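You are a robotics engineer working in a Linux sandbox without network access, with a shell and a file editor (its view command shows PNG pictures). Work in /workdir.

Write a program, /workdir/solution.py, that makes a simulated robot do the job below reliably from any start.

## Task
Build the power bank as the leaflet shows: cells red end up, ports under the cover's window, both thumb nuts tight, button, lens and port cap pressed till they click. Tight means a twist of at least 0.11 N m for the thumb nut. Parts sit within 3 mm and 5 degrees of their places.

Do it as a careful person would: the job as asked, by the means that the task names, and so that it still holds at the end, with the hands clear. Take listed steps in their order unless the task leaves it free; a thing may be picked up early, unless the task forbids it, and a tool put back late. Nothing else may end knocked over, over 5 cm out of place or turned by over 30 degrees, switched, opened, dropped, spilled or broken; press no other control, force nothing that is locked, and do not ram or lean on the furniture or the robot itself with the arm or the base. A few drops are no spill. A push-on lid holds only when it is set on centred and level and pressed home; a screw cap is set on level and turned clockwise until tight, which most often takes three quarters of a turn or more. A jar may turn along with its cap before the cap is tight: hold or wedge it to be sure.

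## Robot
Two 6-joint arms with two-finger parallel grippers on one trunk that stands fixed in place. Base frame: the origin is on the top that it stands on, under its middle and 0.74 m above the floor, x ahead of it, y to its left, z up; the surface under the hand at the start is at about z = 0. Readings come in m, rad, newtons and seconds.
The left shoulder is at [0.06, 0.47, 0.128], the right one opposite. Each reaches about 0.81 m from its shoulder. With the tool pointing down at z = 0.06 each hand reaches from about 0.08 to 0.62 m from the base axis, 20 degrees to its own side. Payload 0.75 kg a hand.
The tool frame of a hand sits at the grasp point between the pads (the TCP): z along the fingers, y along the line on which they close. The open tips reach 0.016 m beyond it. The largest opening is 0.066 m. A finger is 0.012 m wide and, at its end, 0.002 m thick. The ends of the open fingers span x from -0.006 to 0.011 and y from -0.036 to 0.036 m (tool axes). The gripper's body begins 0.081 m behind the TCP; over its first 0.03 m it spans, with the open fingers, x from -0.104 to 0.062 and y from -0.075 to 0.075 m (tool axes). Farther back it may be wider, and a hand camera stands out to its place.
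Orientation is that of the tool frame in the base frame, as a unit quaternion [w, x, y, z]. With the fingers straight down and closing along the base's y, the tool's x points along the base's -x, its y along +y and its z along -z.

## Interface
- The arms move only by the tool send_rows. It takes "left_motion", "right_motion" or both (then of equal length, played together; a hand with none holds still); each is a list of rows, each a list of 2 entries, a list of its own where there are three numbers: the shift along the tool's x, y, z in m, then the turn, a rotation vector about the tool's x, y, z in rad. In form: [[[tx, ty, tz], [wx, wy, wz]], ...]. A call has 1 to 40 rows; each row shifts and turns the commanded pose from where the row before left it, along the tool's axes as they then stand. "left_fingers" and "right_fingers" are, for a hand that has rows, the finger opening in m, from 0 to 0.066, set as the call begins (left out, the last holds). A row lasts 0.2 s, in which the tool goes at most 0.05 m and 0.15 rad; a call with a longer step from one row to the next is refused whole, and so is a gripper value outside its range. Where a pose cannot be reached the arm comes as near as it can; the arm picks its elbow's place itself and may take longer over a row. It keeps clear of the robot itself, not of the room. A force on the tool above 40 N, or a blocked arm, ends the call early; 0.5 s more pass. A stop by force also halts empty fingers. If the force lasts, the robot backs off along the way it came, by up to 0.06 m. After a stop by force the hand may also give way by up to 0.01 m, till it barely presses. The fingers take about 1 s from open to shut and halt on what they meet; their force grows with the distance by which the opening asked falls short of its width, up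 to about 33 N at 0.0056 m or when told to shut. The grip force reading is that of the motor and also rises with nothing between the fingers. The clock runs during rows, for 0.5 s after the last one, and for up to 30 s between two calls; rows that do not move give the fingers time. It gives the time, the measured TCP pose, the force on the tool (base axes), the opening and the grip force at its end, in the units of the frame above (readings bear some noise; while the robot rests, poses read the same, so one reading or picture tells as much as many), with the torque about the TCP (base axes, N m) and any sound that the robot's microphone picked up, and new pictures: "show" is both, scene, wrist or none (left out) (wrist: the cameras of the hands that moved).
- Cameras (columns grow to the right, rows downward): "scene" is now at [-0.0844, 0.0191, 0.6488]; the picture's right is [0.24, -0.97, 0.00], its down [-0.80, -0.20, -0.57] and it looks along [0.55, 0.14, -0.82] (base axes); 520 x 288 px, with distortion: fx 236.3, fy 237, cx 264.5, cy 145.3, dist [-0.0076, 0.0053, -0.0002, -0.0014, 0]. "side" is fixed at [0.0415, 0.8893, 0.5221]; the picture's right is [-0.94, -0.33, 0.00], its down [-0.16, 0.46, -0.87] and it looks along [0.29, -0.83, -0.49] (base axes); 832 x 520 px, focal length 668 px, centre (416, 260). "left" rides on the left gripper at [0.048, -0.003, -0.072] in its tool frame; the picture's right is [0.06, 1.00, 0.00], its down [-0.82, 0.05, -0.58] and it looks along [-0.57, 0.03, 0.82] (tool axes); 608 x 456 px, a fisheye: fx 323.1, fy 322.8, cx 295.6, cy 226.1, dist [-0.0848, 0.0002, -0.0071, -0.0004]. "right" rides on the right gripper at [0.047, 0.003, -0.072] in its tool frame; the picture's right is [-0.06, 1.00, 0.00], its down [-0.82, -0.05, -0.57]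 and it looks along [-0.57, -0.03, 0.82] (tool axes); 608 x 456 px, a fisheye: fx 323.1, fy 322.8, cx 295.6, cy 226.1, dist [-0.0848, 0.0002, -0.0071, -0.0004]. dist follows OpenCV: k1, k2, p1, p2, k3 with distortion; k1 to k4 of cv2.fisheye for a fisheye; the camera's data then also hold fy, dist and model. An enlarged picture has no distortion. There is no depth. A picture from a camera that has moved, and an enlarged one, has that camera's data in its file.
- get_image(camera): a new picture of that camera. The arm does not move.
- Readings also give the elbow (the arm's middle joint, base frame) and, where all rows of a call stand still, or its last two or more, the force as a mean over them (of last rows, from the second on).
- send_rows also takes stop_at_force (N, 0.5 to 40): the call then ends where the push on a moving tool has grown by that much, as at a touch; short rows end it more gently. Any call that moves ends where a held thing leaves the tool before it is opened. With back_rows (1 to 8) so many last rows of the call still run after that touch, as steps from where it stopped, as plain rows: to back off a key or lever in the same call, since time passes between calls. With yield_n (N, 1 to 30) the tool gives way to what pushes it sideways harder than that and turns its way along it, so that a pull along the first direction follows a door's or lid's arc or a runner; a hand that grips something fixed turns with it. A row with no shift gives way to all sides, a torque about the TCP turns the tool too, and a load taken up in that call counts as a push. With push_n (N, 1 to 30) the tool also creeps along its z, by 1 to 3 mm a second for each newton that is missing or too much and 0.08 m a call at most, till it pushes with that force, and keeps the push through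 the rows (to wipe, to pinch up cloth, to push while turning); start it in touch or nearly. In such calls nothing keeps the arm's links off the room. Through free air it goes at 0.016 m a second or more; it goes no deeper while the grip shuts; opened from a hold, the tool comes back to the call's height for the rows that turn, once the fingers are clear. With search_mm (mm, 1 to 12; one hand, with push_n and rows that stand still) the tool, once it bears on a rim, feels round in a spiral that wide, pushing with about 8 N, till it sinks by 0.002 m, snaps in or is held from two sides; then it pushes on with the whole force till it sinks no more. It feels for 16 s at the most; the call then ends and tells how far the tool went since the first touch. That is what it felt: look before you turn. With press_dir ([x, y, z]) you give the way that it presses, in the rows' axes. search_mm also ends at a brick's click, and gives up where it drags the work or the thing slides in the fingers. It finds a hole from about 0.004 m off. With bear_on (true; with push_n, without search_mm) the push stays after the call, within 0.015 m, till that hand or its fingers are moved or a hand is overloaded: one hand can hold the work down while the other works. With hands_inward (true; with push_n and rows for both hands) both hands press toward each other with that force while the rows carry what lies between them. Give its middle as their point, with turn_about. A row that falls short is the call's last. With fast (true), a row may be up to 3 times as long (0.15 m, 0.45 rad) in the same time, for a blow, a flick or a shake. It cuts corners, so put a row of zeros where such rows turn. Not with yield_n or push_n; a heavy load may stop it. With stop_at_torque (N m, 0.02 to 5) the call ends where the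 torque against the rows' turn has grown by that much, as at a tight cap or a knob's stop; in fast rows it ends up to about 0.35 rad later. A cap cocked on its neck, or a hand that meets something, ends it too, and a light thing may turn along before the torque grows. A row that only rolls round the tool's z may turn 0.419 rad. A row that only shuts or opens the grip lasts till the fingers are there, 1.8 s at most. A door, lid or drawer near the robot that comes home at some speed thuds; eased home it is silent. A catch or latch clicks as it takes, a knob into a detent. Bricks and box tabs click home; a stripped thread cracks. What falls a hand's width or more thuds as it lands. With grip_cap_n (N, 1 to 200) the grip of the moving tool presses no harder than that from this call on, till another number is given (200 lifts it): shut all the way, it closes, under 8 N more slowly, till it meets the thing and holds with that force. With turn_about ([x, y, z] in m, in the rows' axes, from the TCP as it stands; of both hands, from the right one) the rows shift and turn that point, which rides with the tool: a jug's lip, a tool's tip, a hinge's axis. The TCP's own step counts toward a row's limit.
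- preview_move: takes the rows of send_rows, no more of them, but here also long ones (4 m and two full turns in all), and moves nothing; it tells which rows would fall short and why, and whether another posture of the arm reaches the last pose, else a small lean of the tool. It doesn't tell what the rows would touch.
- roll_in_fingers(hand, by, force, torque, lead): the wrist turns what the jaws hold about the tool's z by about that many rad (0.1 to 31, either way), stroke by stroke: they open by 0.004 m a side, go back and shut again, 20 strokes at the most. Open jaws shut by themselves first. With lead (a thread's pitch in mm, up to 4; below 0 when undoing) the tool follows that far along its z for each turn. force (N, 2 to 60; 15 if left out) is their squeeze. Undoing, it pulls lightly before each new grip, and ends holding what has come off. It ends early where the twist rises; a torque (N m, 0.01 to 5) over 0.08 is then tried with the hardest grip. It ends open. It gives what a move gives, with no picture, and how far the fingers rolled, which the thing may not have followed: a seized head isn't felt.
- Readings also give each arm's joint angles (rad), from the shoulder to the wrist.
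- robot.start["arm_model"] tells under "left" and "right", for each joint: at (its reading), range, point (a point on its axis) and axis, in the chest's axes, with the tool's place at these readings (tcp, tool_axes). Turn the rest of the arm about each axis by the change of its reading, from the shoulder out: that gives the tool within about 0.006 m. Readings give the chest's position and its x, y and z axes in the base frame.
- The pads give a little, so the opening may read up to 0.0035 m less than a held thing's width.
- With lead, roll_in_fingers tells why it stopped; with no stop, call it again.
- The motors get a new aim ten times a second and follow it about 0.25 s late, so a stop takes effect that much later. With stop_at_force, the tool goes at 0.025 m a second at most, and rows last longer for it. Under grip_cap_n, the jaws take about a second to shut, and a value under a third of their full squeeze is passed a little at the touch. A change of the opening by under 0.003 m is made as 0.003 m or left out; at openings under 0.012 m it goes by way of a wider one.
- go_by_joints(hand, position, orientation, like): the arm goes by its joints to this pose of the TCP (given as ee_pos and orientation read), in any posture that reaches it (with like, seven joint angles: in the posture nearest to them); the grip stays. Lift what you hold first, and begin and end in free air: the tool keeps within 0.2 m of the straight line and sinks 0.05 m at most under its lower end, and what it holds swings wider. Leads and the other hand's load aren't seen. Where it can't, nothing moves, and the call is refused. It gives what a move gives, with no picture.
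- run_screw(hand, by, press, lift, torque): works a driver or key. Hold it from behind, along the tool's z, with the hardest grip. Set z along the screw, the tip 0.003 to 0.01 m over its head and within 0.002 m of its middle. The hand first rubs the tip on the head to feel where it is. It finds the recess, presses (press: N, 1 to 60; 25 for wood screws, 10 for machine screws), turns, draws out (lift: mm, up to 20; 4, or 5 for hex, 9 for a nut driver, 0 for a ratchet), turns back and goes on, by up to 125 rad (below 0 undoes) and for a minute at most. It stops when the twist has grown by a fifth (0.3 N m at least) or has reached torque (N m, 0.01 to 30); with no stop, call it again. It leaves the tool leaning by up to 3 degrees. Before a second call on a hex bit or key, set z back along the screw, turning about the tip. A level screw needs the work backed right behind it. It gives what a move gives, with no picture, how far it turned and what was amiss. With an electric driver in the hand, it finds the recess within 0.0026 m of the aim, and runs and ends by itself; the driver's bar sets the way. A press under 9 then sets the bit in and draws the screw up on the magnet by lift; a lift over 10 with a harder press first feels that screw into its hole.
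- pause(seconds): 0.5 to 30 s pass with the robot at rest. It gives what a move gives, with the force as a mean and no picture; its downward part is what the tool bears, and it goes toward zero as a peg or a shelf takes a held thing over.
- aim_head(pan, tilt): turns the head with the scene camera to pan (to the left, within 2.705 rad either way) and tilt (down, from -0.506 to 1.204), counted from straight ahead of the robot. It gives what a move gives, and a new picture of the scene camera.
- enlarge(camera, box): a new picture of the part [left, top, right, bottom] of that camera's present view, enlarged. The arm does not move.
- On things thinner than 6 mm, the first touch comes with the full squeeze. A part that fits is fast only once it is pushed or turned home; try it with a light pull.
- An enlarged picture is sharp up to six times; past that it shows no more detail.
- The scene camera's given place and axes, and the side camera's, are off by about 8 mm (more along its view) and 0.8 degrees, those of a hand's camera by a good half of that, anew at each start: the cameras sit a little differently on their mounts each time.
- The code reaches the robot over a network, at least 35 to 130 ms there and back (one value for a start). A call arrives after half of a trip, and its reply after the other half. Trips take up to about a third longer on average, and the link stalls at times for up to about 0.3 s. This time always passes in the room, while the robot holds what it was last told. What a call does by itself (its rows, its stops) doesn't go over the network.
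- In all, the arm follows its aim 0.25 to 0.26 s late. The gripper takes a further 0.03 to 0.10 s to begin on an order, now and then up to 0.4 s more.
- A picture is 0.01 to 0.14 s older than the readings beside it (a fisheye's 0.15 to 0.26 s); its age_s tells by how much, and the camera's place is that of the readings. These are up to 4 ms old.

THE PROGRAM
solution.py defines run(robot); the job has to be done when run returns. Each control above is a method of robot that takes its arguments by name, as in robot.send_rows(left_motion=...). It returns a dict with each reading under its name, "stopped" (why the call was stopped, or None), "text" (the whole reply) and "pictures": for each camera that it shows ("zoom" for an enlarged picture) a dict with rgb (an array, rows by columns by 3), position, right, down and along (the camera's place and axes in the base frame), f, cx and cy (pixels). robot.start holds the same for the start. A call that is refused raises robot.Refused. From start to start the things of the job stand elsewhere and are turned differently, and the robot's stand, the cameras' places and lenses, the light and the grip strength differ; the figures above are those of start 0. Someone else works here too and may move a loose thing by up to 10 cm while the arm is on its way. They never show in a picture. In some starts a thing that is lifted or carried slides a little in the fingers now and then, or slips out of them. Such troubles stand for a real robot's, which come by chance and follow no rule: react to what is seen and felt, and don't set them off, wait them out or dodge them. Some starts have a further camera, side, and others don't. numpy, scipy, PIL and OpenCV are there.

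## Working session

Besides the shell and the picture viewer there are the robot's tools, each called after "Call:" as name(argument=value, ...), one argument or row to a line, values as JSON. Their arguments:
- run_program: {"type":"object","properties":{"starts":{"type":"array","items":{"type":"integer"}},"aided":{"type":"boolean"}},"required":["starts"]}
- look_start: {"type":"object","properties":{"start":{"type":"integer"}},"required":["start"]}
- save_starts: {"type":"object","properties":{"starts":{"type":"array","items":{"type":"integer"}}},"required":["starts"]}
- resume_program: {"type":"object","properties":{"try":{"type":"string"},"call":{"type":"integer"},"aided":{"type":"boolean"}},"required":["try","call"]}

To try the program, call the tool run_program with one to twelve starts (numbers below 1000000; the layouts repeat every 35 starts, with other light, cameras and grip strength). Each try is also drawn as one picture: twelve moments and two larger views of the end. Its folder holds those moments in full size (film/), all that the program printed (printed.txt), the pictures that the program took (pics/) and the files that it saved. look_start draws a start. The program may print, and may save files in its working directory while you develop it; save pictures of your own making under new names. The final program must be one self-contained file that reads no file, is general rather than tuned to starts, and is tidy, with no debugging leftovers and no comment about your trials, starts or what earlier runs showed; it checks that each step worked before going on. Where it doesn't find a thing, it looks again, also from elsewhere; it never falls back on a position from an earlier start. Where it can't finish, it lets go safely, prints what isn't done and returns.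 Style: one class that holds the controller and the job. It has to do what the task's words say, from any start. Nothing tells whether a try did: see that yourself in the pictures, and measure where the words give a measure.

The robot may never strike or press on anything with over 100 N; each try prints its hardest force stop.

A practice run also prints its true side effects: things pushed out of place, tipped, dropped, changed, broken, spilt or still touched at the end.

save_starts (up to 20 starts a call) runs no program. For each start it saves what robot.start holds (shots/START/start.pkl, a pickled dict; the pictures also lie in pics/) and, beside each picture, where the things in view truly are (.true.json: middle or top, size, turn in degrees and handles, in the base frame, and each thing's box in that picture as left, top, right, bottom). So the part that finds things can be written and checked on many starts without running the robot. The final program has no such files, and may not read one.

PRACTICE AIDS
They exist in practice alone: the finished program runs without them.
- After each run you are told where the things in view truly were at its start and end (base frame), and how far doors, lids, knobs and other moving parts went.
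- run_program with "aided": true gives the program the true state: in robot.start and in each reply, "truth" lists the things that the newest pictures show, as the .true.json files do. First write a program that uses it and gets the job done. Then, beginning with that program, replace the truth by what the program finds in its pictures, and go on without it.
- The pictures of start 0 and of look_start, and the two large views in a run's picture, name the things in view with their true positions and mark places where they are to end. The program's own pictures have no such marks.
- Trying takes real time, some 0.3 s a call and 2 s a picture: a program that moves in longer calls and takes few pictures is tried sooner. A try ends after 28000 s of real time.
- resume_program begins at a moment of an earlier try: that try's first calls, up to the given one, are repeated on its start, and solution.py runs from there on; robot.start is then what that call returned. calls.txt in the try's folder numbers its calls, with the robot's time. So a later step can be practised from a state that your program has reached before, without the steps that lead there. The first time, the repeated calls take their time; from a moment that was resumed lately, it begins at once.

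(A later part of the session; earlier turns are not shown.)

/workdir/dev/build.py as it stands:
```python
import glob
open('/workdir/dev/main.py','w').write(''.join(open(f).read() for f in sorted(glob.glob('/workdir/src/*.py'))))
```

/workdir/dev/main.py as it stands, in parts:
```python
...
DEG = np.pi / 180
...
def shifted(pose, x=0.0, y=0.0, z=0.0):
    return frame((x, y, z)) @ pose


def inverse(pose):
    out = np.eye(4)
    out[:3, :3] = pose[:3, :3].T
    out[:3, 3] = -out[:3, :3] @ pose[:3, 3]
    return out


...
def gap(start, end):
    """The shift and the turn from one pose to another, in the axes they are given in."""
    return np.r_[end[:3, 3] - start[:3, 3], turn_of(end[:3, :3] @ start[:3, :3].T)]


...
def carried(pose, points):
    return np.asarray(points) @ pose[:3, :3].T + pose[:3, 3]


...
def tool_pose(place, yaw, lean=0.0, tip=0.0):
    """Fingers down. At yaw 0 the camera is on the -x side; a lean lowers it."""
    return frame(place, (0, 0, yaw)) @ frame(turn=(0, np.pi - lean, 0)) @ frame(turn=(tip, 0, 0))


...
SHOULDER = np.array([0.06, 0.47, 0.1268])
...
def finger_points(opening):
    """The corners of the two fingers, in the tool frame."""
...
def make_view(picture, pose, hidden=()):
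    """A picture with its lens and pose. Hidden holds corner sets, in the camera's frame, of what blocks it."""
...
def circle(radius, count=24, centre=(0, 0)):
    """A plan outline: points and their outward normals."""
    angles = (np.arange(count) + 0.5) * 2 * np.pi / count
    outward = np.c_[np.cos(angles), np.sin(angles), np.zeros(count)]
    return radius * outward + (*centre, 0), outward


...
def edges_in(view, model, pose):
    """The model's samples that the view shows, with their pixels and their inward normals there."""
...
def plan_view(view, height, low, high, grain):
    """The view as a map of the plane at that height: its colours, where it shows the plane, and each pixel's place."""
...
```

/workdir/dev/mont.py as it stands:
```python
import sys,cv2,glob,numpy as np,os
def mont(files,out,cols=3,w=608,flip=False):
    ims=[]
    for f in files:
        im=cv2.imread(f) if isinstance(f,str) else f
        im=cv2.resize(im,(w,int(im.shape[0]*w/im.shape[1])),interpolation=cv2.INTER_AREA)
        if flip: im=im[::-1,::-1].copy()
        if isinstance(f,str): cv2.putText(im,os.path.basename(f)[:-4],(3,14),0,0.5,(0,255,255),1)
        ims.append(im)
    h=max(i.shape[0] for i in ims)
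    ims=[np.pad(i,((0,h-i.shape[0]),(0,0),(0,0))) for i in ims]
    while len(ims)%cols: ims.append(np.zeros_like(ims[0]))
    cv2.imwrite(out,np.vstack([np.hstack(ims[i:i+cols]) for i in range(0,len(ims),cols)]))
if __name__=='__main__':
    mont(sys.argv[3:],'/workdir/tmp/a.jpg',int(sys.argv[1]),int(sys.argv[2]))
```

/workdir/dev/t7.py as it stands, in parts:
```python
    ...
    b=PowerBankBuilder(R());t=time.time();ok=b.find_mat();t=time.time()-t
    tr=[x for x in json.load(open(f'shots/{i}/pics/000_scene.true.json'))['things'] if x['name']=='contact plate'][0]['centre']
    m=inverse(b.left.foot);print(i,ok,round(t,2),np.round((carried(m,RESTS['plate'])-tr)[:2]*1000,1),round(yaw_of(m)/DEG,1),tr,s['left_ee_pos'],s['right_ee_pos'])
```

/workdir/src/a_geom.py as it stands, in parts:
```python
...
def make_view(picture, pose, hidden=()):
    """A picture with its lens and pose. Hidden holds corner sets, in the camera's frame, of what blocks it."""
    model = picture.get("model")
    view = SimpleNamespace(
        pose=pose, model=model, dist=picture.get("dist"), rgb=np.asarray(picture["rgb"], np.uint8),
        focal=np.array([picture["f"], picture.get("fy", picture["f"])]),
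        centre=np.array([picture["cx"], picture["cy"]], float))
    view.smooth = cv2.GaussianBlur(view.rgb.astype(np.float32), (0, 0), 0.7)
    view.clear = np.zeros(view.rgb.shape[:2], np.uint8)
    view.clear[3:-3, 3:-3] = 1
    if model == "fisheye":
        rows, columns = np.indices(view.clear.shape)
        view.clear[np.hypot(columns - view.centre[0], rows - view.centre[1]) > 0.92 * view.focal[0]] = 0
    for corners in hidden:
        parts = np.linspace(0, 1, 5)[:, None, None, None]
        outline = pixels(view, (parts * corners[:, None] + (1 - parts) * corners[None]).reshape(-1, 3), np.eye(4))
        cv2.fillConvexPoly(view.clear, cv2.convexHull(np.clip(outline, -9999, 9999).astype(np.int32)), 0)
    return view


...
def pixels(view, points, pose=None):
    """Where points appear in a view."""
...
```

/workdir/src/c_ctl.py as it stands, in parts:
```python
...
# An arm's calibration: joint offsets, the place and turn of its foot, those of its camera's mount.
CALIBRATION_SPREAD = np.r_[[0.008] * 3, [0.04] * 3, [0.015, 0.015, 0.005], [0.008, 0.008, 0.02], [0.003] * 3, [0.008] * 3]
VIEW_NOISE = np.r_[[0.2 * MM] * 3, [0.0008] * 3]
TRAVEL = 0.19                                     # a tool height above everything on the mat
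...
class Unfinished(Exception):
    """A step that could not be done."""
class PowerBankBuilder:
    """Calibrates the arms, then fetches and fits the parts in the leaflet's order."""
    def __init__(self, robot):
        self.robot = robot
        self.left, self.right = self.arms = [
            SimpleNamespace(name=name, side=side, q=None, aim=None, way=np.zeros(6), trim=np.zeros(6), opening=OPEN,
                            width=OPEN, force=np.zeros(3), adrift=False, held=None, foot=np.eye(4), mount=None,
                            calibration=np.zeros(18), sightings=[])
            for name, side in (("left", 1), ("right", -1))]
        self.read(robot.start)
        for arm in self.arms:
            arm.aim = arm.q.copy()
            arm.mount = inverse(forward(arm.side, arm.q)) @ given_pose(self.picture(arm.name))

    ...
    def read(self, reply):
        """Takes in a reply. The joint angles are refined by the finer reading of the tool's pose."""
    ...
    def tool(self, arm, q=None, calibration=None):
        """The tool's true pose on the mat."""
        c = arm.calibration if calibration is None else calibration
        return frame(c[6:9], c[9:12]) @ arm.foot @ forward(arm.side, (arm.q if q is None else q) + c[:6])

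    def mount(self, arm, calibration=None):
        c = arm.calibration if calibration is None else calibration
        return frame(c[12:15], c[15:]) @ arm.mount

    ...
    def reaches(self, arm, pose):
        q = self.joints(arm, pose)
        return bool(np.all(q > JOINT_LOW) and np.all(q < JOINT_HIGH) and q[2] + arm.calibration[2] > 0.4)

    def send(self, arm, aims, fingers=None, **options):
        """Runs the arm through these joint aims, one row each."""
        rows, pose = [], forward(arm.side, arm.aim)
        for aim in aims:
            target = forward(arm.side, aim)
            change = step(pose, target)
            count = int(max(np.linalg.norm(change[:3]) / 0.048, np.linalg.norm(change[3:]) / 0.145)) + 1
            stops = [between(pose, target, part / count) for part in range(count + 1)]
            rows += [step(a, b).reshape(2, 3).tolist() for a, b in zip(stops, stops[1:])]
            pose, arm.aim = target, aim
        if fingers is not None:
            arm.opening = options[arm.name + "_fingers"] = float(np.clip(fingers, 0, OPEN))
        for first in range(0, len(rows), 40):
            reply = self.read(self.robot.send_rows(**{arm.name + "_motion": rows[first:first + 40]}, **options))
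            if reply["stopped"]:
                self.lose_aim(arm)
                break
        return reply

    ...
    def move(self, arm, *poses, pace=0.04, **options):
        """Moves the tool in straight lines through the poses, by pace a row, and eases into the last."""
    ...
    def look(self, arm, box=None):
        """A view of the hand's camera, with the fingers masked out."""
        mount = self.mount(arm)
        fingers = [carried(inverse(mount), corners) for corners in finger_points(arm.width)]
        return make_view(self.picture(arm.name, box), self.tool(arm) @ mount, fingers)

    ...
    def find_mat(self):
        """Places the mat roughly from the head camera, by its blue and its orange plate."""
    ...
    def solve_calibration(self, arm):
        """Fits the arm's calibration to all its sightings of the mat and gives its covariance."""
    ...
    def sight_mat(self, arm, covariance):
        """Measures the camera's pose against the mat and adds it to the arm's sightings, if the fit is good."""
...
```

```bash
cd /workdir; python3 - <<'EOF'
s=open('src/c_ctl.py').read()
s=s.replace("[0.015, 0.015, 0.005], [0.008, 0.008, 0.02]","[0.012, 0.012, 0.005], [0.008, 0.008, 0.015]")
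s=s.replace('''SHAKE =''','''# Tool poses that show each hand camera the mat: the place, then yaw, lean and tip in degrees.
CALIBRATION_POSES = {
    "left": (((0.31, 0.14, 0.21), 0, -12, 0), ((0.29, 0.15, 0.19), -45, 0, 0), ((0.308, 0.17, 0.17), -90, 0, 0),
             ((0.29, 0.20, 0.18), -90, 25, 0), ((0.30, 0.06, 0.17), -90, 5, 0), ((0.308, 0.10, 0.18), -90, -25, 0),
             ((0.22, 0.14, 0.18), -90, 0, 25), ((0.37, 0.16, 0.18), -90, 0, -25), ((0.30, 0.28, 0.18), -90, -8, 0),
             ((0.308, 0.18, 0.18), 60, -8, 0), ((0.33, 0.27, 0.21), 0, -15, 0)),
    "right": (((0.30, -0.05, 0.20), 0, -12, 0), ((0.26, -0.07, 0.17), 45, 0, 0), ((0.26, -0.11, 0.16), 90, 15, 0),
              ((0.26, -0.03, 0.16), 90, -15, 0), ((0.32, -0.06, 0.16), 90, 0, 22), ((0.19, -0.05, 0.16), 70, 0, -22),
              ((0.22, -0.05, 0.14), 10, 10, 0))}
PARK = (0.33, 0.42, 0.24)                         # from the robot's base, to the arm's own side
SHAKE =''')
s+='''    def within_reach(self, arm, pose):
        """The pose, drawn toward the shoulder as far as needed."""
        toward = carried(arm.foot, SHOULDER * (1, arm.side, 1))[:2] - pose[:2, 3]
        for part in np.arange(0, 0.5, 0.01):
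            if self.reaches(arm, shifted(pose, *(toward * part))):
                break
        return shifted(pose, *(toward * part))

    def park(self, arm):
        pose = arm.foot @ tool_pose(np.multiply(PARK, (1, arm.side, 1)), 0)
        if np.linalg.norm(gap(self.tool(arm), pose)[:2]) > 0.1:
            self.travel(arm, pose)

    def travel(self, arm, pose, height=TRAVEL, **options):
        """Goes to a pose by way of a safe height."""
        start = self.tool(arm)
        way = [shifted(end, z=height - end[2, 3]) for end in (start, pose) if end[2, 3] < height - 0.01]
        return self.move(arm, *way, pose, **options)

    def calibrate(self, arm):
        """Shows the camera the mat from all sides and gives the views."""
        covariance, views = np.diag(CALIBRATION_SPREAD ** 2), []
        for place, *angles in CALIBRATION_POSES[arm.name] * 2:
            if len(arm.sightings) == len(CALIBRATION_POSES[arm.name]):
                break
            self.move(arm, self.within_reach(arm, tool_pose(place, *np.radians(angles))))
            view = self.sight_mat(arm, covariance)
            if view:
                covariance = self.solve_calibration(arm)
                views.append(view)
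        if len(views) < 5:
            raise Unfinished(f"the {arm.name} hand's camera does not find the mat")
        for view, (_, camera, _) in zip(views, arm.sightings):
            view.pose = camera
        return views

'''
open('src/c_ctl.py','w').write(s)
EOF
cat > dev/harness.py <<'EOF'
import pickle,time,sys,traceback,os
import main
from main import *
np.set_printoptions(precision=2,suppress=True,linewidth=200)
class Proxy:
    def __init__(s,robot,n=0): s._r=robot;s.n=n;s.start=robot.start;s.Refused=robot.Refused;s.log=[];s.last=robot.start;s.clock=robot.start.get('clock',0)
    def __getattr__(s,name):
        f=getattr(s._r,name)
        def call(**k):
            s.n+=1
            try: r=f(**k)
            except s._r.Refused as e: print('REFUSED',s.n,name,e);raise
            s.log.append((s.n,name,k,{a:b for a,b in r.items() if a!='pictures'}))
            if 'clock' in r: s.last=r;s.clock=r['clock']
            if r['stopped']: print('  [%d] stopped: %s'%(s.n,r['stopped'][:150]))
            return r
        return call
class Dev(PowerBankBuilder):
    def __init__(s,robot,state=None):
        s.looks=[];s.moves=[]
        if state is None: super().__init__(Proxy(robot))
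        else:
            n,d=state;s.__dict__.update(d);s.robot=Proxy(robot,n)
    def look(s,arm,box=None):
        v=super().look(arm,box);v.n=s.robot.n
        s.looks.append(dict(n=s.robot.n,arm=arm.name,q=arm.q.copy(),width=arm.width,box=box,view=v));return v
    def send(s,arm,aims,*a,**k):
        q0=arm.q.copy();r=super().send(arm,aims,*a,**k)
        s.moves.append(dict(n=s.robot.n,arm=arm.name,q0=q0,q=arm.q.copy(),aims=np.array(aims),way=arm.way.copy(),trim=arm.trim.copy(),force=arm.force,stopped=r['stopped']));return r
    def checkpoint(s,name):
        d={k:v for k,v in s.__dict__.items() if k not in('robot','looks','moves')}
        pickle.dump((s.robot.n,d),open(f'ck_{name}.pkl','wb'));print(f'== {name}: call {s.robot.n} clock {s.robot.clock:.0f}',flush=True)
    def dump(s):
        for l in s.looks:
            v=l.pop('view',None)
            if v is not None: l.update(pose=v.pose,centre=v.centre)
        pickle.dump(dict(looks=s.looks,moves=s.moves,arms=s.arms,calls=s.robot.log),open('dev.pkl','wb'))
def go(robot,job,state=None):
    b=Dev(robot,pickle.load(open(state,'rb')) if state else None);t=time.process_time()
    try: job(b)
    except Exception: print(traceback.format_exc())
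    finally: b.dump();print('cpu %.1f clock %.0f calls %d'%(time.process_time()-t,b.robot.clock,b.robot.n))
EOF
cat > dev/off.py <<'EOF'
import sys,glob,json,pickle,os,time;sys.path.insert(0,'/workdir/dev')
from main import *
from mont import mont
np.set_printoptions(precision=2,suppress=True,linewidth=200)
class Run:
    def __init__(s,d):
        s.d=d=d if '/' in d else sorted(glob.glob('/workdir/runs/'+d))[-1];s.__dict__.update(pickle.load(open(d+'/dev.pkl','rb')));s.b=PowerBankBuilder.__new__(PowerBankBuilder);s.arm={a.name:a for a in s.arms};s.look={l['n']:l for l in s.looks}
        s.start=int(d.split('start')[-1].split('_')[0])
    def pic(s,n):
        f=glob.glob(f'{s.d}/pics/{n:03d}_*.png')[0];p=json.load(open(f[:-4]+'.json'));p['rgb']=cv2.imread(f)[...,::-1].copy();return p
    def view(s,n,final=True):
        l=s.look[n];a=s.arm[l['arm']];m=s.b.mount(a);pose=s.b.tool(a,l['q'])@m if final else l['pose']
        for q,c,_ in a.sightings:
            if final and np.allclose(q,l['q']): pose=c
        v=make_view(s.pic(n),pose,[carried(inverse(m),c) for c in finger_points(l['width'])]);v.centre=l['centre'];v.n=n;v.tool=pose@inverse(m);return v
    def truth(s):
        th=json.load(open(f'/workdir/shots/{s.start%35}/pics/000_scene.true.json'))['things']
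        o=[x for x in th if x['name']=='contact plate'][0]['centre'][1]-.01
        for x in th: x['centre'][1]-=o
        return th
def draw(v,model=None,pose=None,scale=1,im=None,col=(255,0,255),mask=False):
    if im is None: im=cv2.resize(v.rgb[...,::-1],None,fx=scale,fy=scale,interpolation=cv2.INTER_CUBIC)
    if mask:
        for c in cv2.findContours(v.clear,cv2.RETR_LIST,cv2.CHAIN_APPROX_NONE)[0]: cv2.polylines(im,[(c*scale).astype(np.int32)],True,(0,255,255),1)
    if model is not None:
        e,p,n=edges_in(v,model,np.eye(4) if pose is None else pose)
        for q in p: cv2.circle(im,tuple(np.round(((q+.5)*scale-.5)*8).astype(int)),8,col,-1,cv2.LINE_AA,3)
    return im
def ortho(v,c,z,w,h,grain,gain=1):
    im,ok,_=plan_view(v,z,(c[0]-w/2,c[1]-h/2),(c[0]+w/2,c[1]+h/2),grain);return np.clip(im[::-1,::-1,::-1]*gain*(.5+.5*ok[::-1,::-1,None]),0,255).astype(np.uint8)
EOF
cat > solution.py <<'EOF'
import sys; sys.path.insert(0,'/workdir/dev')
from harness import *
def job(b):
    b.find_mat()
    for arm in (b.right,b.left):
        if arm is b.right: b.park(b.left)
        b.calibrate(arm)
        cov=b.solve_calibration(arm);c=arm.calibration
        r=np.array([gap(b.tool(arm,q)@b.mount(arm),cam) for q,cam,w in arm.sightings])
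        print(arm.name,len(r),'res',r.std(0)*1000,'j',np.degrees(c[:6]),'mnt',c[12:15]*1000)
        if arm is b.right:
            b.move(arm,tool_pose((0.33,-0.14,0.2),0,-15*DEG));b.look(arm)
            b.park(arm)
        else:
            for p in((0.33,0.42,0.21),(0.2,0.5,0.21),(0.42,0.12,0.2)):
                b.move(arm,b.within_reach(arm,tool_pose(p,0,-15*DEG)));b.look(arm)
    b.checkpoint('cal')
def run(robot): go(robot,job)
EOF
python3 dev/build.py
```

```text
(no output)
```

Call:
run_program(
  starts=[0,24],
)

```text
start 0: the program ran to its end; ended at 55 s after 49 calls; force stops 0; side effects: none; picture: runs/008_start0/film.png
truly, at the start (base frame, m): cell cage middle [0.456, 0.183, 0.028], turned -122.0 degrees; cell middle [0.264, 0.478, 0.041], turned 172.0 degrees; cell middle [0.248, 0.39, 0.041], turned -90.0 degrees; cell middle [0.248, 0.34, 0.041], turned -90.0 degrees; cell middle [0.248, 0.29, 0.041], turned -90.0 degrees; cell middle [0.3, 0.44, 0.041], turned -90.0 degrees; cell middle [0.3, 0.39, 0.041], turned -90.0 degrees; cell middle [0.3, 0.34, 0.041], turned -90.0 degrees; cell middle [0.3, 0.29, 0.041], turned -90.0 degrees; contact plate middle [0.251, 0.01, 0.022], turned -90.0 degrees; spacer middle [0.325, -0.149, 0.006], turned -97.0 degrees; spacer middle [0.215, -0.084, 0.014], turned 175.0 degrees; charger board middle [0.331, 0.01, 0.026], turned -90.0 degrees; orange case middle [0.413, 0.405, 0.054], turned -90.0 degrees; top cover middle [0.418, 0.01, 0.026], turned -90.0 degrees; thumb nut middle [0.241, -0.15, 0.009], turned -64.0 degrees
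truly, at the end (base frame, m): cell cage middle [0.456, 0.183, 0.028], turned -122.0 degrees; cell middle [0.264, 0.478, 0.041], turned 172.0 degrees; cell middle [0.248, 0.39, 0.041], turned -90.0 degrees; cell middle [0.248, 0.34, 0.041], turned -90.0 degrees; cell middle [0.248, 0.29, 0.041], turned -90.0 degrees; cell middle [0.3, 0.44, 0.041], turned -90.0 degrees; cell middle [0.3, 0.39, 0.041], turned -90.0 degrees; cell middle [0.3, 0.34, 0.041], turned -90.0 degrees; cell middle [0.3, 0.29, 0.041], turned -90.0 degrees; contact plate middle [0.251, 0.01, 0.022], turned -90.0 degrees; spacer middle [0.325, -0.149, 0.006], turned -97.0 degrees; spacer middle [0.215, -0.084, 0.014], turned 175.0 degrees; charger board middle [0.331, 0.01, 0.026], turned -90.0 degrees; orange case middle [0.413, 0.405, 0.054], turned -90.0 degrees; top cover middle [0.418, 0.01, 0.026], turned -90.0 degrees; thumb nut middle [0.241, -0.15, 0.009], turned -64.0 degrees
right 7 res [0.24 0.9  0.53 3.62 3.85 4.47] j [ 0.34 -0.25  0.08 -2.95 -3.   -2.46] mnt [ 0.58 -2.39 -1.21]
left 11 res [ 1.36  5.81  2.25 15.97  3.83 10.37] j [ 0.06 -0.57  0.07 -1.19 -0.53 -1.44] mnt [-4.48  1.24 -5.76]
== cal: call 49 clock 55
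cpu 2.8 clock 55 calls 49

start 24: the program ran to its end; ended at 56 s after 48 calls; force stops 0; side effects: none; picture: runs/008_start24/film.png
truly, at the start (base frame, m): cell cage middle [0.438, 0.358, 0.028], turned 69.0 degrees; cell middle [0.218, 0.534, 0.041], turned 138.0 degrees; cell middle [0.248, 0.49, 0.041], turned -90.0 degrees; cell middle [0.248, 0.44, 0.041], turned -90.0 degrees; cell middle [0.248, 0.39, 0.041], turned -90.0 degrees; cell middle [0.3, 0.54, 0.041], turned -90.0 degrees; cell middle [0.3, 0.49, 0.041], turned -90.0 degrees; cell middle [0.3, 0.44, 0.041], turned -90.0 degrees; cell middle [0.33, 0.395, 0.041], turned 142.0 degrees; contact plate middle [0.251, 0.11, 0.022], turned -90.0 degrees; spacer middle [0.325, 0.032, 0.014], turned 36.0 degrees; spacer middle [0.32, -0.023, 0.014], turned -133.0 degrees; charger board middle [0.331, 0.11, 0.026], turned -90.0 degrees; orange case middle [0.413, 0.505, 0.054], turned -90.0 degrees; top cover middle [0.418, 0.11, 0.026], turned -90.0 degrees; thumb nut middle [0.272, -0.049, 0.008], turned 15.0 degrees
truly, at the end (base frame, m): cell cage middle [0.438, 0.358, 0.028], turned 69.0 degrees; cell middle [0.218, 0.534, 0.041], turned 138.0 degrees; cell middle [0.248, 0.49, 0.041], turned -90.0 degrees; cell middle [0.248, 0.44, 0.041], turned -90.0 degrees; cell middle [0.248, 0.39, 0.041], turned -90.0 degrees; cell middle [0.3, 0.54, 0.041], turned -90.0 degrees; cell middle [0.3, 0.49, 0.041], turned -90.0 degrees; cell middle [0.3, 0.44, 0.041], turned -90.0 degrees; cell middle [0.33, 0.395, 0.041], turned 142.0 degrees; contact plate middle [0.251, 0.11, 0.022], turned -90.0 degrees; spacer middle [0.325, 0.032, 0.014], turned 36.0 degrees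; spacer middle [0.32, -0.023, 0.014], turned -133.0 degrees; charger board middle [0.331, 0.11, 0.026], turned -90.0 degrees; orange case middle [0.413, 0.505, 0.054], turned -90.0 degrees; top cover middle [0.418, 0.11, 0.026], turned -90.0 degrees; thumb nut middle [0.272, -0.049, 0.008], turned 15.0 degrees
right 7 res [0.41 0.61 0.43 3.15 3.91 4.67] j [-0.16 -0.45 -0.35  1.03 -0.36 -0.41] mnt [-9.36 -3.12  2.98]
left 11 res [ 1.51  5.88  2.44 18.4   3.2   9.51] j [-0.04 -0.66 -0.05  1.2   2.06 -1.48] mnt [ 2.38  1.66 -2.08]
== cal: call 48 clock 56
cpu 2.7 clock 56 calls 48
```

```bash
cd /workdir; cat > dev/t8.py <<'EOF'
from off import *
r=Run(sys.argv[1]);ims=[]
for l in r.looks:
    v=r.view(l['n']);a=r.arm[l['arm']];print(l['n'],l['arm'],gap(r.b.tool(a,l['q'])@r.b.mount(a),v.pose)*1000)
    if l['arm']==sys.argv[2]: ims.append(draw(v,mat_edges,mask=True))
mont(ims[:12],'/workdir/tmp/a.jpg',4,490)
EOF
python3 dev/t8.py 008_start0 left
```

```text
6 right [ 0.03  0.23  0.07 -0.4  -3.36  0.43]Traceback (most recent call last):
  File "/workdir/dev/t8.py", line 4, in <module>
    v=r.view(l['n']);a=r.arm[l['arm']];print(l['n'],l['arm'],gap(r.b.tool(a,l['q'])@r.b.mount(a),v.pose)*1000)
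  File "/workdir/dev/off.py", line 15, in view
    v=make_view(s.pic(n),pose,[carried(inverse(m),c) for c in finger_points(l['width'])]);v.centre=l['centre'];v.n=n;v.tool=pose@inverse(m);return v
                ~~~~~^^^
  File "/workdir/dev/off.py", line 10, in pic
    f=glob.glob(f'{s.d}/pics/{n:03d}_*.png')[0];p=json.load(open(f[:-4]+'.json'));p['rgb']=cv2.imread(f)[...,::-1].copy();return p
      ~~~~~~~~~~~~~~~~~~~~~~~~~~~~~~~~~~~~~~^^^
IndexError: list index out of range
```

View /workdir/tmp/a.jpg

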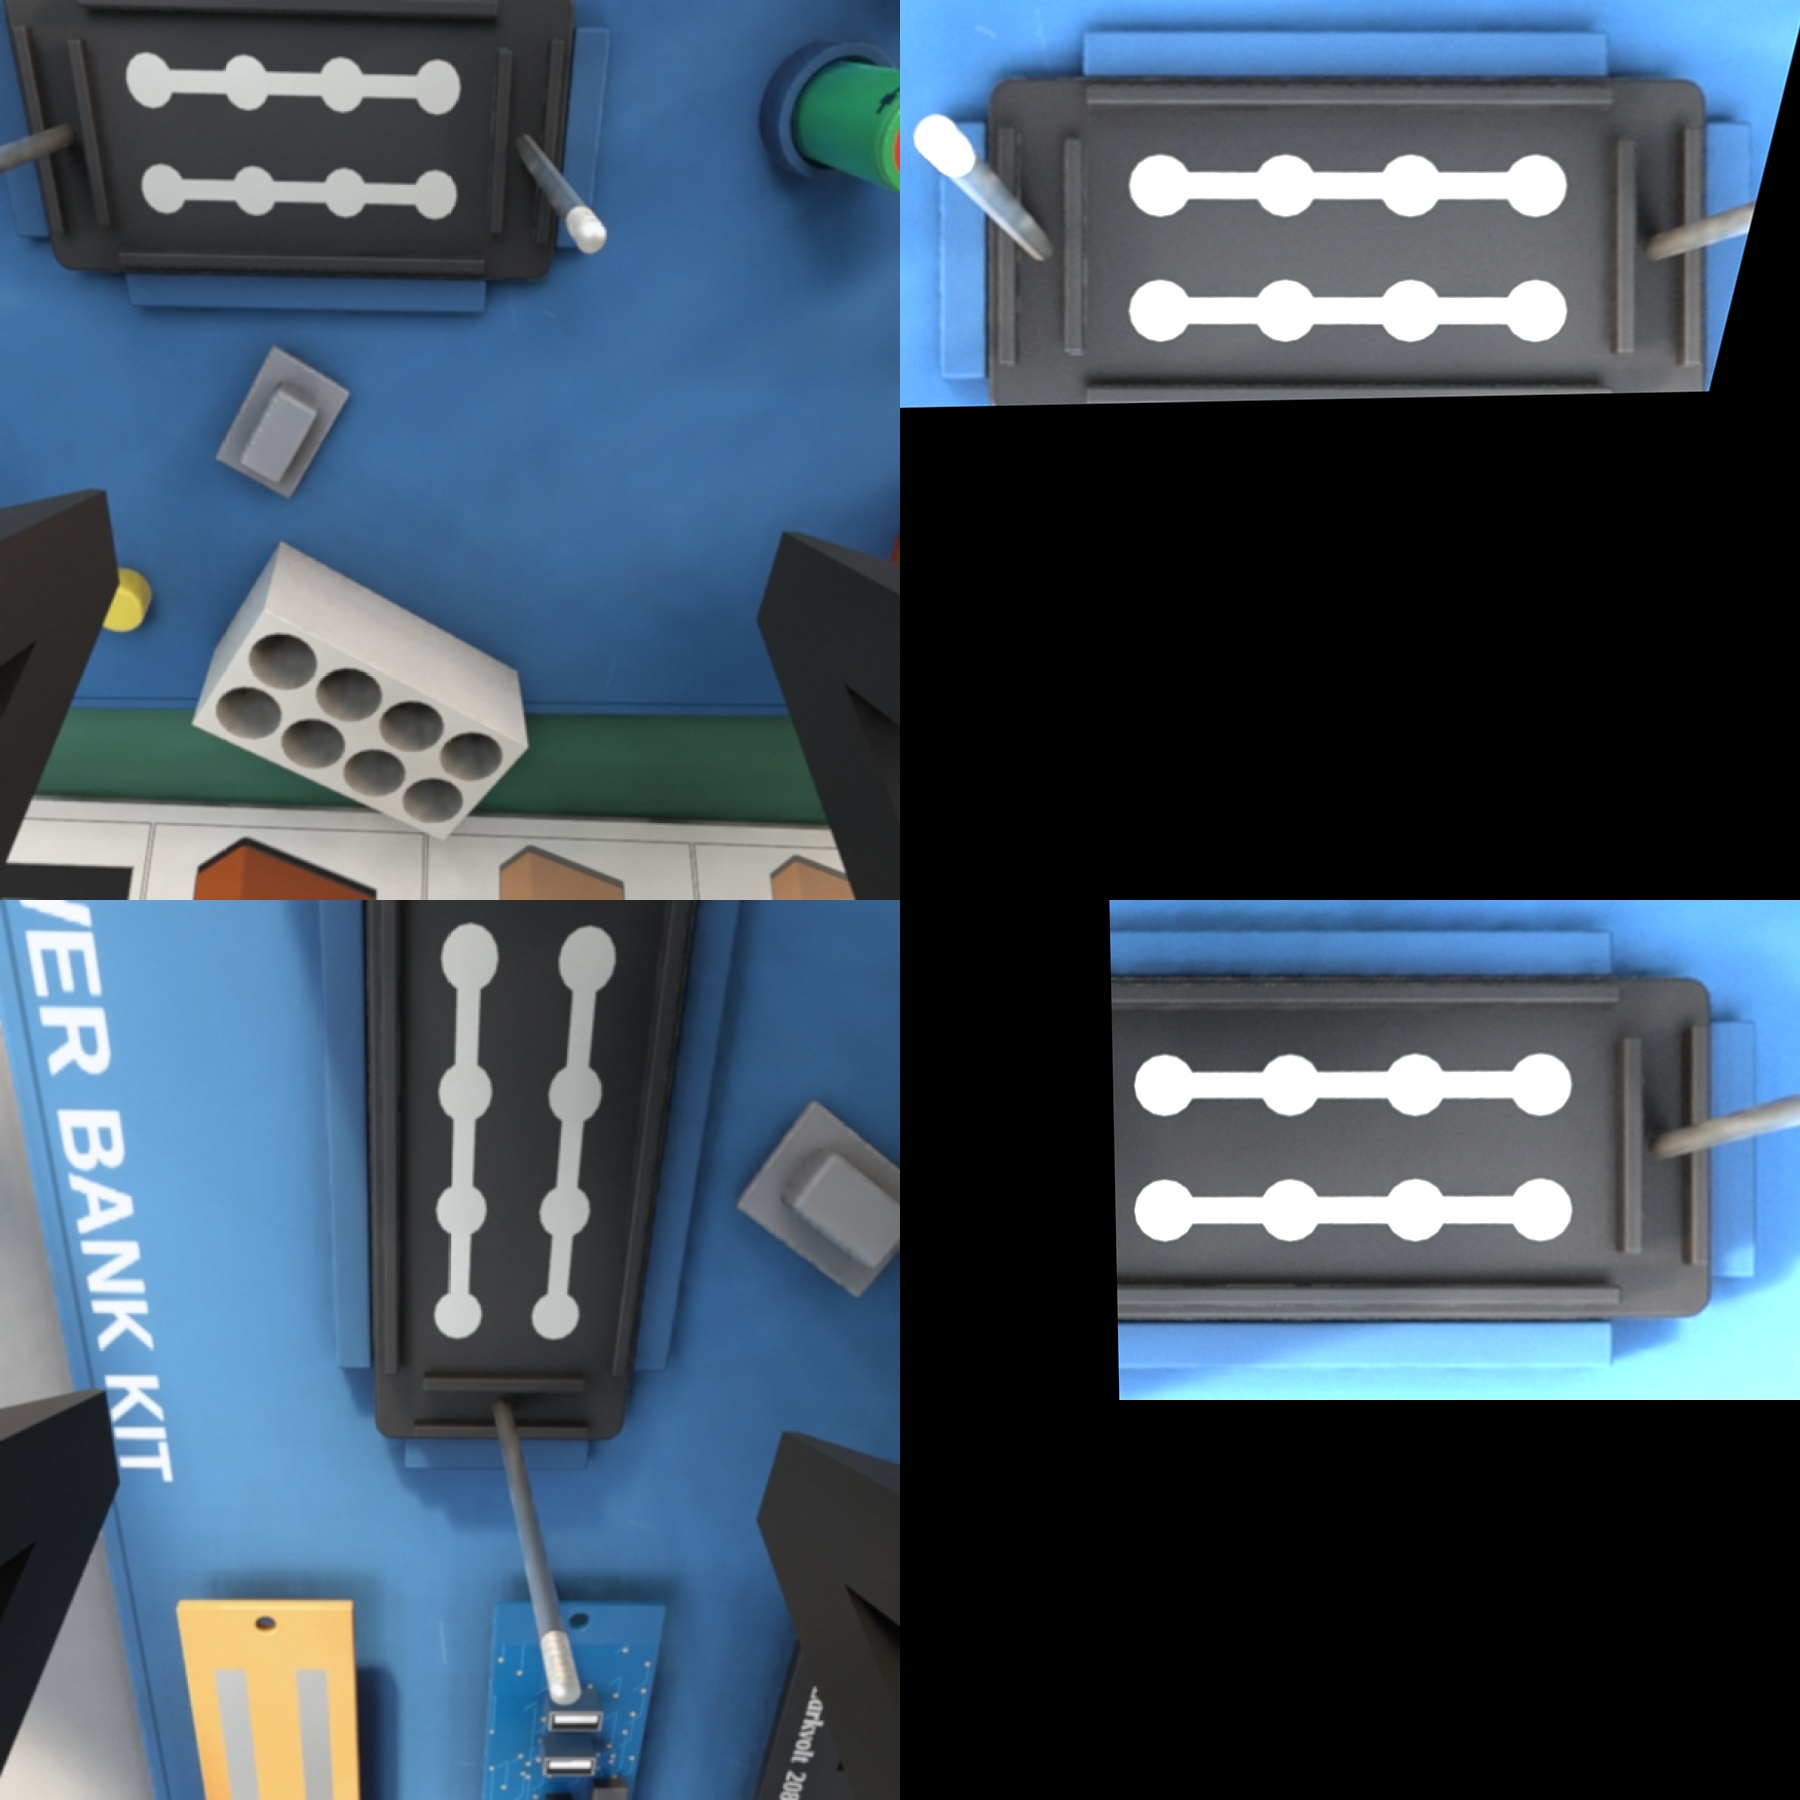

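```bash
cd /workdir; ls runs/008_start0/pics/*.png | tr '\n' ' ' | sed 's#runs/008_start0/pics/##g'; head -20 runs/008_start0/calls.txt | cut -c1-150
```

```text
000_left.png 000_right.png 000_scene.png 000_side.png 001_left.png 002_right.png 003_scene.png 006_right.png 009_right.png 011_right.png 013_right.png 016_right.png 018_right.png 021_right.png 023_right.png 027_left.png 029_left.png 031_left.png 034_left.png 036_left.png 038_left.png 041_left.png 043_left.png 045_left.png 048_left.png 050_left.png 052_left.png 055_left.png 057_left.png 1 0.1 s get_image
2 0.2 s get_image
3 0.2 s get_image
4 2.0 s send_rows
5 3.6 s send_rows
6 3.6 s get_image
7 5.8 s send_rows
8 5.8 s get_image
9 8.2 s send_rows
10 8.3 s get_image
11 10.5 s send_rows
12 10.6 s get_image
13 12.5 s send_rows
14 12.6 s get_image
15 14.8 s send_rows
16 14.9 s get_image
17 17.8 s send_rows
18 17.8 s get_image
19 19.5 s send_rows
20 19.6 s get_image
```

```bash
cd /workdir; python3 - <<'EOF'
s=open('dev/off.py').read()
s=s.replace("""f=glob.glob(f'{s.d}/pics/{n:03d}_*.png')[0];""","""f=s.files[n];""")
s=s.replace("""        s.start=int""","""        fs=sorted(glob.glob(d+'/pics/*.png'),key=lambda f:int(os.path.basename(f).split('_')[0]));ns=[c[0] for c in s.calls if c[1] in('get_image','enlarge','aim_head')];s.files=dict(zip(ns[::-1],fs[::-1]))
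        s.start=int""")
open('dev/off.py','w').write(s)
EOF
python3 dev/t8.py 008_start0 left
```

```text
6 right [ 0.03  0.23  0.07 -0.4  -3.36  0.43]
8 right [-0.24  0.29 -0.91 -0.63  0.73 -8.52]
10 right [ 0.04  0.49  0.12 -2.55  1.44 -3.54]
12 right [ 0.05 -2.26  0.26  9.29  0.08  3.22]
14 right [ 0.01  0.27  0.14 -0.79  1.11 -0.09]
16 right [-0.35 -0.35 -0.5   1.15 -3.59  2.93]
18 right [-0.62 -0.81  0.9  -0.66  8.94  5.96]
20 right [0. 0. 0. 0. 0. 0.]
23 left [ 0.23  1.59  0.26  0.19 -1.94  1.89]
25 left [ 0.74 -3.53  0.49  3.94  8.98 25.62]
27 left [-0.5  -0.49 -0.04  2.57  1.4   6.91]
29 left [  3.96 -20.04   7.77  53.89   3.19 -10.11]
31 left [-0.    0.87  0.03 -0.46  0.11  0.5 ]
33 left [ -0.33   1.96  -0.64 -11.18   1.25  -2.35]
35 left [-0.74 -1.7   0.91  4.92 -4.07 -1.05]
37 left [ 1.18 -0.45  0.51  2.41  7.5  -0.2 ]
39 left [ 0.17 -0.32  0.16 -0.59 -2.98 -2.14]
41 left [  1.67  -1.22  -0.18   1.32   0.3  -18.71]
43 left [-1.18 -1.84 -0.57 -1.41  1.7   3.5 ]
45 left [0. 0. 0. 0. 0. 0.]
47 left [0. 0. 0. 0. 0. 0.]
49 left [0. 0. 0. 0. 0. 0.]
```

View /workdir/tmp/a.jpg

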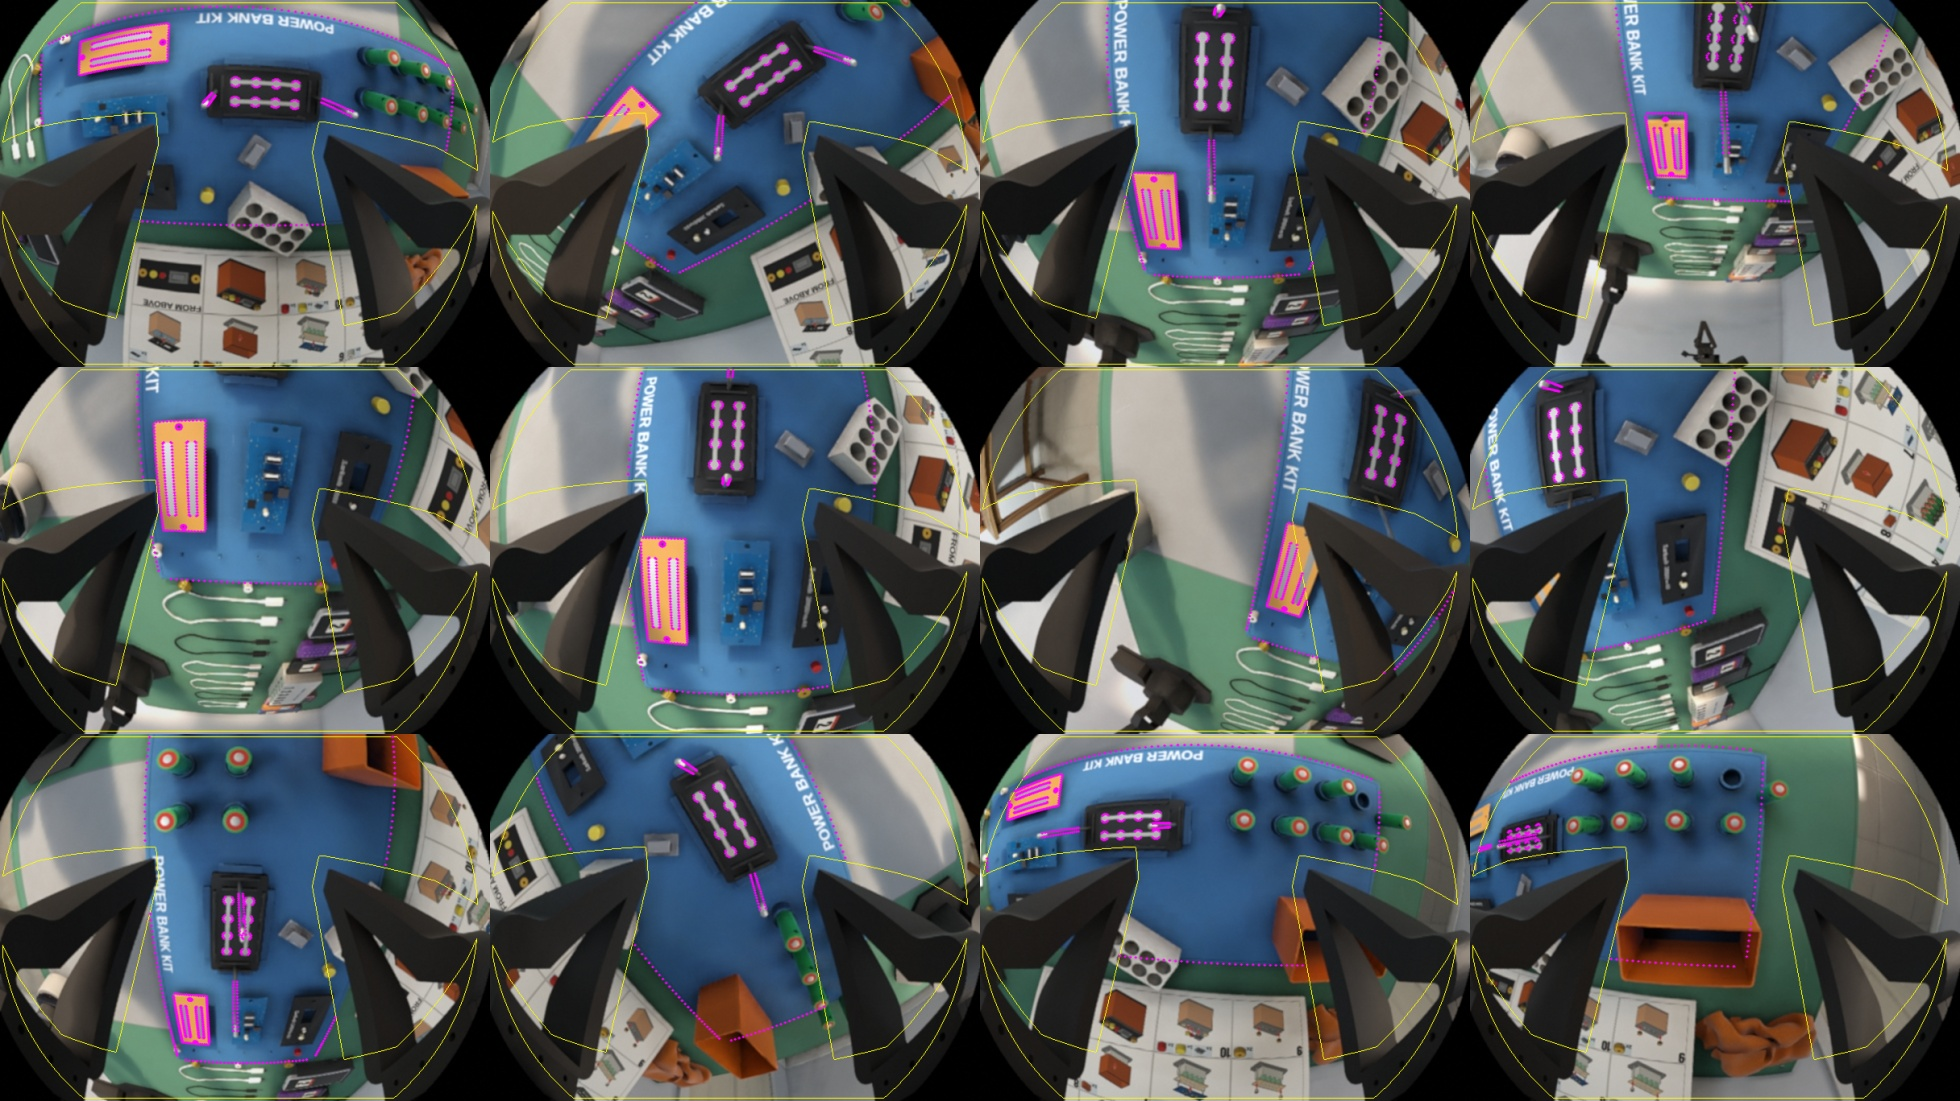

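```bash
cd /workdir; python3 - <<'EOF'
s=open('src/a_geom.py').read()
s=s.replace('''        parts = np.linspace(0, 1, 5)[:, None, None, None]
        outline = pixels(view, (parts * corners[:, None] + (1 - parts) * corners[None]).reshape(-1, 3), np.eye(4))
        cv2.fillConvexPoly(view.clear, cv2.convexHull(np.clip(outline, -9999, 9999).astype(np.int32)), 0)
''','''        order = cv2.convexHull((corners[:, :2] / corners[:, 2:]).astype(np.float32), returnPoints=False)[:, 0]
        border = np.linspace(corners[order], corners[np.roll(order, -1)], 8, endpoint=False, axis=1).reshape(-1, 3)
        cv2.fillPoly(view.clear, [np.clip(pixels(view, border, np.eye(4)), -9999, 9999).astype(np.int32)], 0)
''')
open('src/a_geom.py','w').write(s)
s=open('src/c_ctl.py').read()
s=s.replace('''        """A view of the hand's camera, with the fingers masked out."""
''','''        """A view of the hand's camera once the arm is at rest, with the fingers masked out."""
        if not arm.rested:
            self.read(self.robot.pause(seconds=0.5))
            arm.rested = True
''')
s=s.replace("adrift=False, held=None,","adrift=False, rested=True, held=None,")
s=s.replace('''        for first in range(0, len(rows), 40):
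''','''        arm.rested = False
        for first in range(0, len(rows), 40):
''')
open('src/c_ctl.py','w').write(s)
EOF
python3 dev/build.py
```

```text
(no output)
```

Call:
run_program(
  starts=[0,24],
)

```text
start 0: the program ran to its end; ended at 79 s after 71 calls; force stops 0; side effects: none; picture: runs/009_start0/film.png
truly, at the start (base frame, m): cell cage middle [0.456, 0.183, 0.028], turned -122.0 degrees; cell middle [0.264, 0.478, 0.041], turned 172.0 degrees; cell middle [0.248, 0.39, 0.041], turned -90.0 degrees; cell middle [0.248, 0.34, 0.041], turned -90.0 degrees; cell middle [0.248, 0.29, 0.041], turned -90.0 degrees; cell middle [0.3, 0.44, 0.041], turned -90.0 degrees; cell middle [0.3, 0.39, 0.041], turned -90.0 degrees; cell middle [0.3, 0.34, 0.041], turned -90.0 degrees; cell middle [0.3, 0.29, 0.041], turned -90.0 degrees; contact plate middle [0.251, 0.01, 0.022], turned -90.0 degrees; spacer middle [0.325, -0.149, 0.006], turned -97.0 degrees; spacer middle [0.215, -0.084, 0.014], turned 175.0 degrees; charger board middle [0.331, 0.01, 0.026], turned -90.0 degrees; orange case middle [0.413, 0.405, 0.054], turned -90.0 degrees; top cover middle [0.418, 0.01, 0.026], turned -90.0 degrees; thumb nut middle [0.241, -0.15, 0.009], turned -64.0 degrees
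truly, at the end (base frame, m): cell cage middle [0.456, 0.183, 0.028], turned -122.0 degrees; cell middle [0.264, 0.478, 0.041], turned 172.0 degrees; cell middle [0.248, 0.39, 0.041], turned -90.0 degrees; cell middle [0.248, 0.34, 0.041], turned -90.0 degrees; cell middle [0.248, 0.29, 0.041], turned -90.0 degrees; cell middle [0.3, 0.44, 0.041], turned -90.0 degrees; cell middle [0.3, 0.39, 0.041], turned -90.0 degrees; cell middle [0.3, 0.34, 0.041], turned -90.0 degrees; cell middle [0.3, 0.29, 0.041], turned -90.0 degrees; contact plate middle [0.251, 0.01, 0.022], turned -90.0 degrees; spacer middle [0.325, -0.149, 0.006], turned -97.0 degrees; spacer middle [0.215, -0.084, 0.014], turned 175.0 degrees; charger board middle [0.331, 0.01, 0.026], turned -90.0 degrees; orange case middle [0.413, 0.405, 0.054], turned -90.0 degrees; top cover middle [0.418, 0.01, 0.026], turned -90.0 degrees; thumb nut middle [0.241, -0.15, 0.009], turned -64.0 degrees
right 7 res [0.27 0.3  0.28 0.67 1.33 0.56] j [ 0.36 -0.02  0.18 -3.21 -3.15 -2.48] mnt [ 1.08 -3.   -0.24]
left 11 res [0.28 0.15 0.17 0.56 1.36 0.91] j [-0.01  0.03  0.09 -1.39 -0.84 -1.71] mnt [-3.91 -0.51  0.2 ]
== cal: call 71 clock 79
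cpu 2.8 clock 79 calls 71

start 24: the program ran to its end; ended at 80 s after 70 calls; force stops 0; side effects: none; picture: runs/009_start24/film.png
truly, at the start (base frame, m): cell cage middle [0.438, 0.358, 0.028], turned 69.0 degrees; cell middle [0.218, 0.534, 0.041], turned 138.0 degrees; cell middle [0.248, 0.49, 0.041], turned -90.0 degrees; cell middle [0.248, 0.44, 0.041], turned -90.0 degrees; cell middle [0.248, 0.39, 0.041], turned -90.0 degrees; cell middle [0.3, 0.54, 0.041], turned -90.0 degrees; cell middle [0.3, 0.49, 0.041], turned -90.0 degrees; cell middle [0.3, 0.44, 0.041], turned -90.0 degrees; cell middle [0.33, 0.395, 0.041], turned 142.0 degrees; contact plate middle [0.251, 0.11, 0.022], turned -90.0 degrees; spacer middle [0.325, 0.032, 0.014], turned 36.0 degrees; spacer middle [0.32, -0.023, 0.014], turned -133.0 degrees; charger board middle [0.331, 0.11, 0.026], turned -90.0 degrees; orange case middle [0.413, 0.505, 0.054], turned -90.0 degrees; top cover middle [0.418, 0.11, 0.026], turned -90.0 degrees; thumb nut middle [0.272, -0.049, 0.008], turned 15.0 degrees
truly, at the end (base frame, m): cell cage middle [0.438, 0.358, 0.028], turned 69.0 degrees; cell middle [0.218, 0.534, 0.041], turned 138.0 degrees; cell middle [0.248, 0.49, 0.041], turned -90.0 degrees; cell middle [0.248, 0.44, 0.041], turned -90.0 degrees; cell middle [0.248, 0.39, 0.041], turned -90.0 degrees; cell middle [0.3, 0.54, 0.041], turned -90.0 degrees; cell middle [0.3, 0.49, 0.041], turned -90.0 degrees; cell middle [0.3, 0.44, 0.041], turned -90.0 degrees; cell middle [0.33, 0.395, 0.041], turned 142.0 degrees; contact plate middle [0.251, 0.11, 0.022], turned -90.0 degrees; spacer middle [0.325, 0.032, 0.014], turned 36.0 degrees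; spacer middle [0.32, -0.023, 0.014], turned -133.0 degrees; charger board middle [0.331, 0.11, 0.026], turned -90.0 degrees; orange case middle [0.413, 0.505, 0.054], turned -90.0 degrees; top cover middle [0.418, 0.11, 0.026], turned -90.0 degrees; thumb nut middle [0.272, -0.049, 0.008], turned 15.0 degrees
right 7 res [0.44 0.3  0.49 1.25 1.81 0.3 ] j [-0.12 -0.43 -0.22  0.91 -0.49 -0.3 ] mnt [-9.24 -2.63  4.17]
left 11 res [0.18 0.16 0.19 0.49 0.91 0.59] j [-0.09 -0.01  0.02  1.12  1.55 -1.72] mnt [2.18 0.64 2.61]
== cal: call 70 clock 80
cpu 2.9 clock 80 calls 70
```

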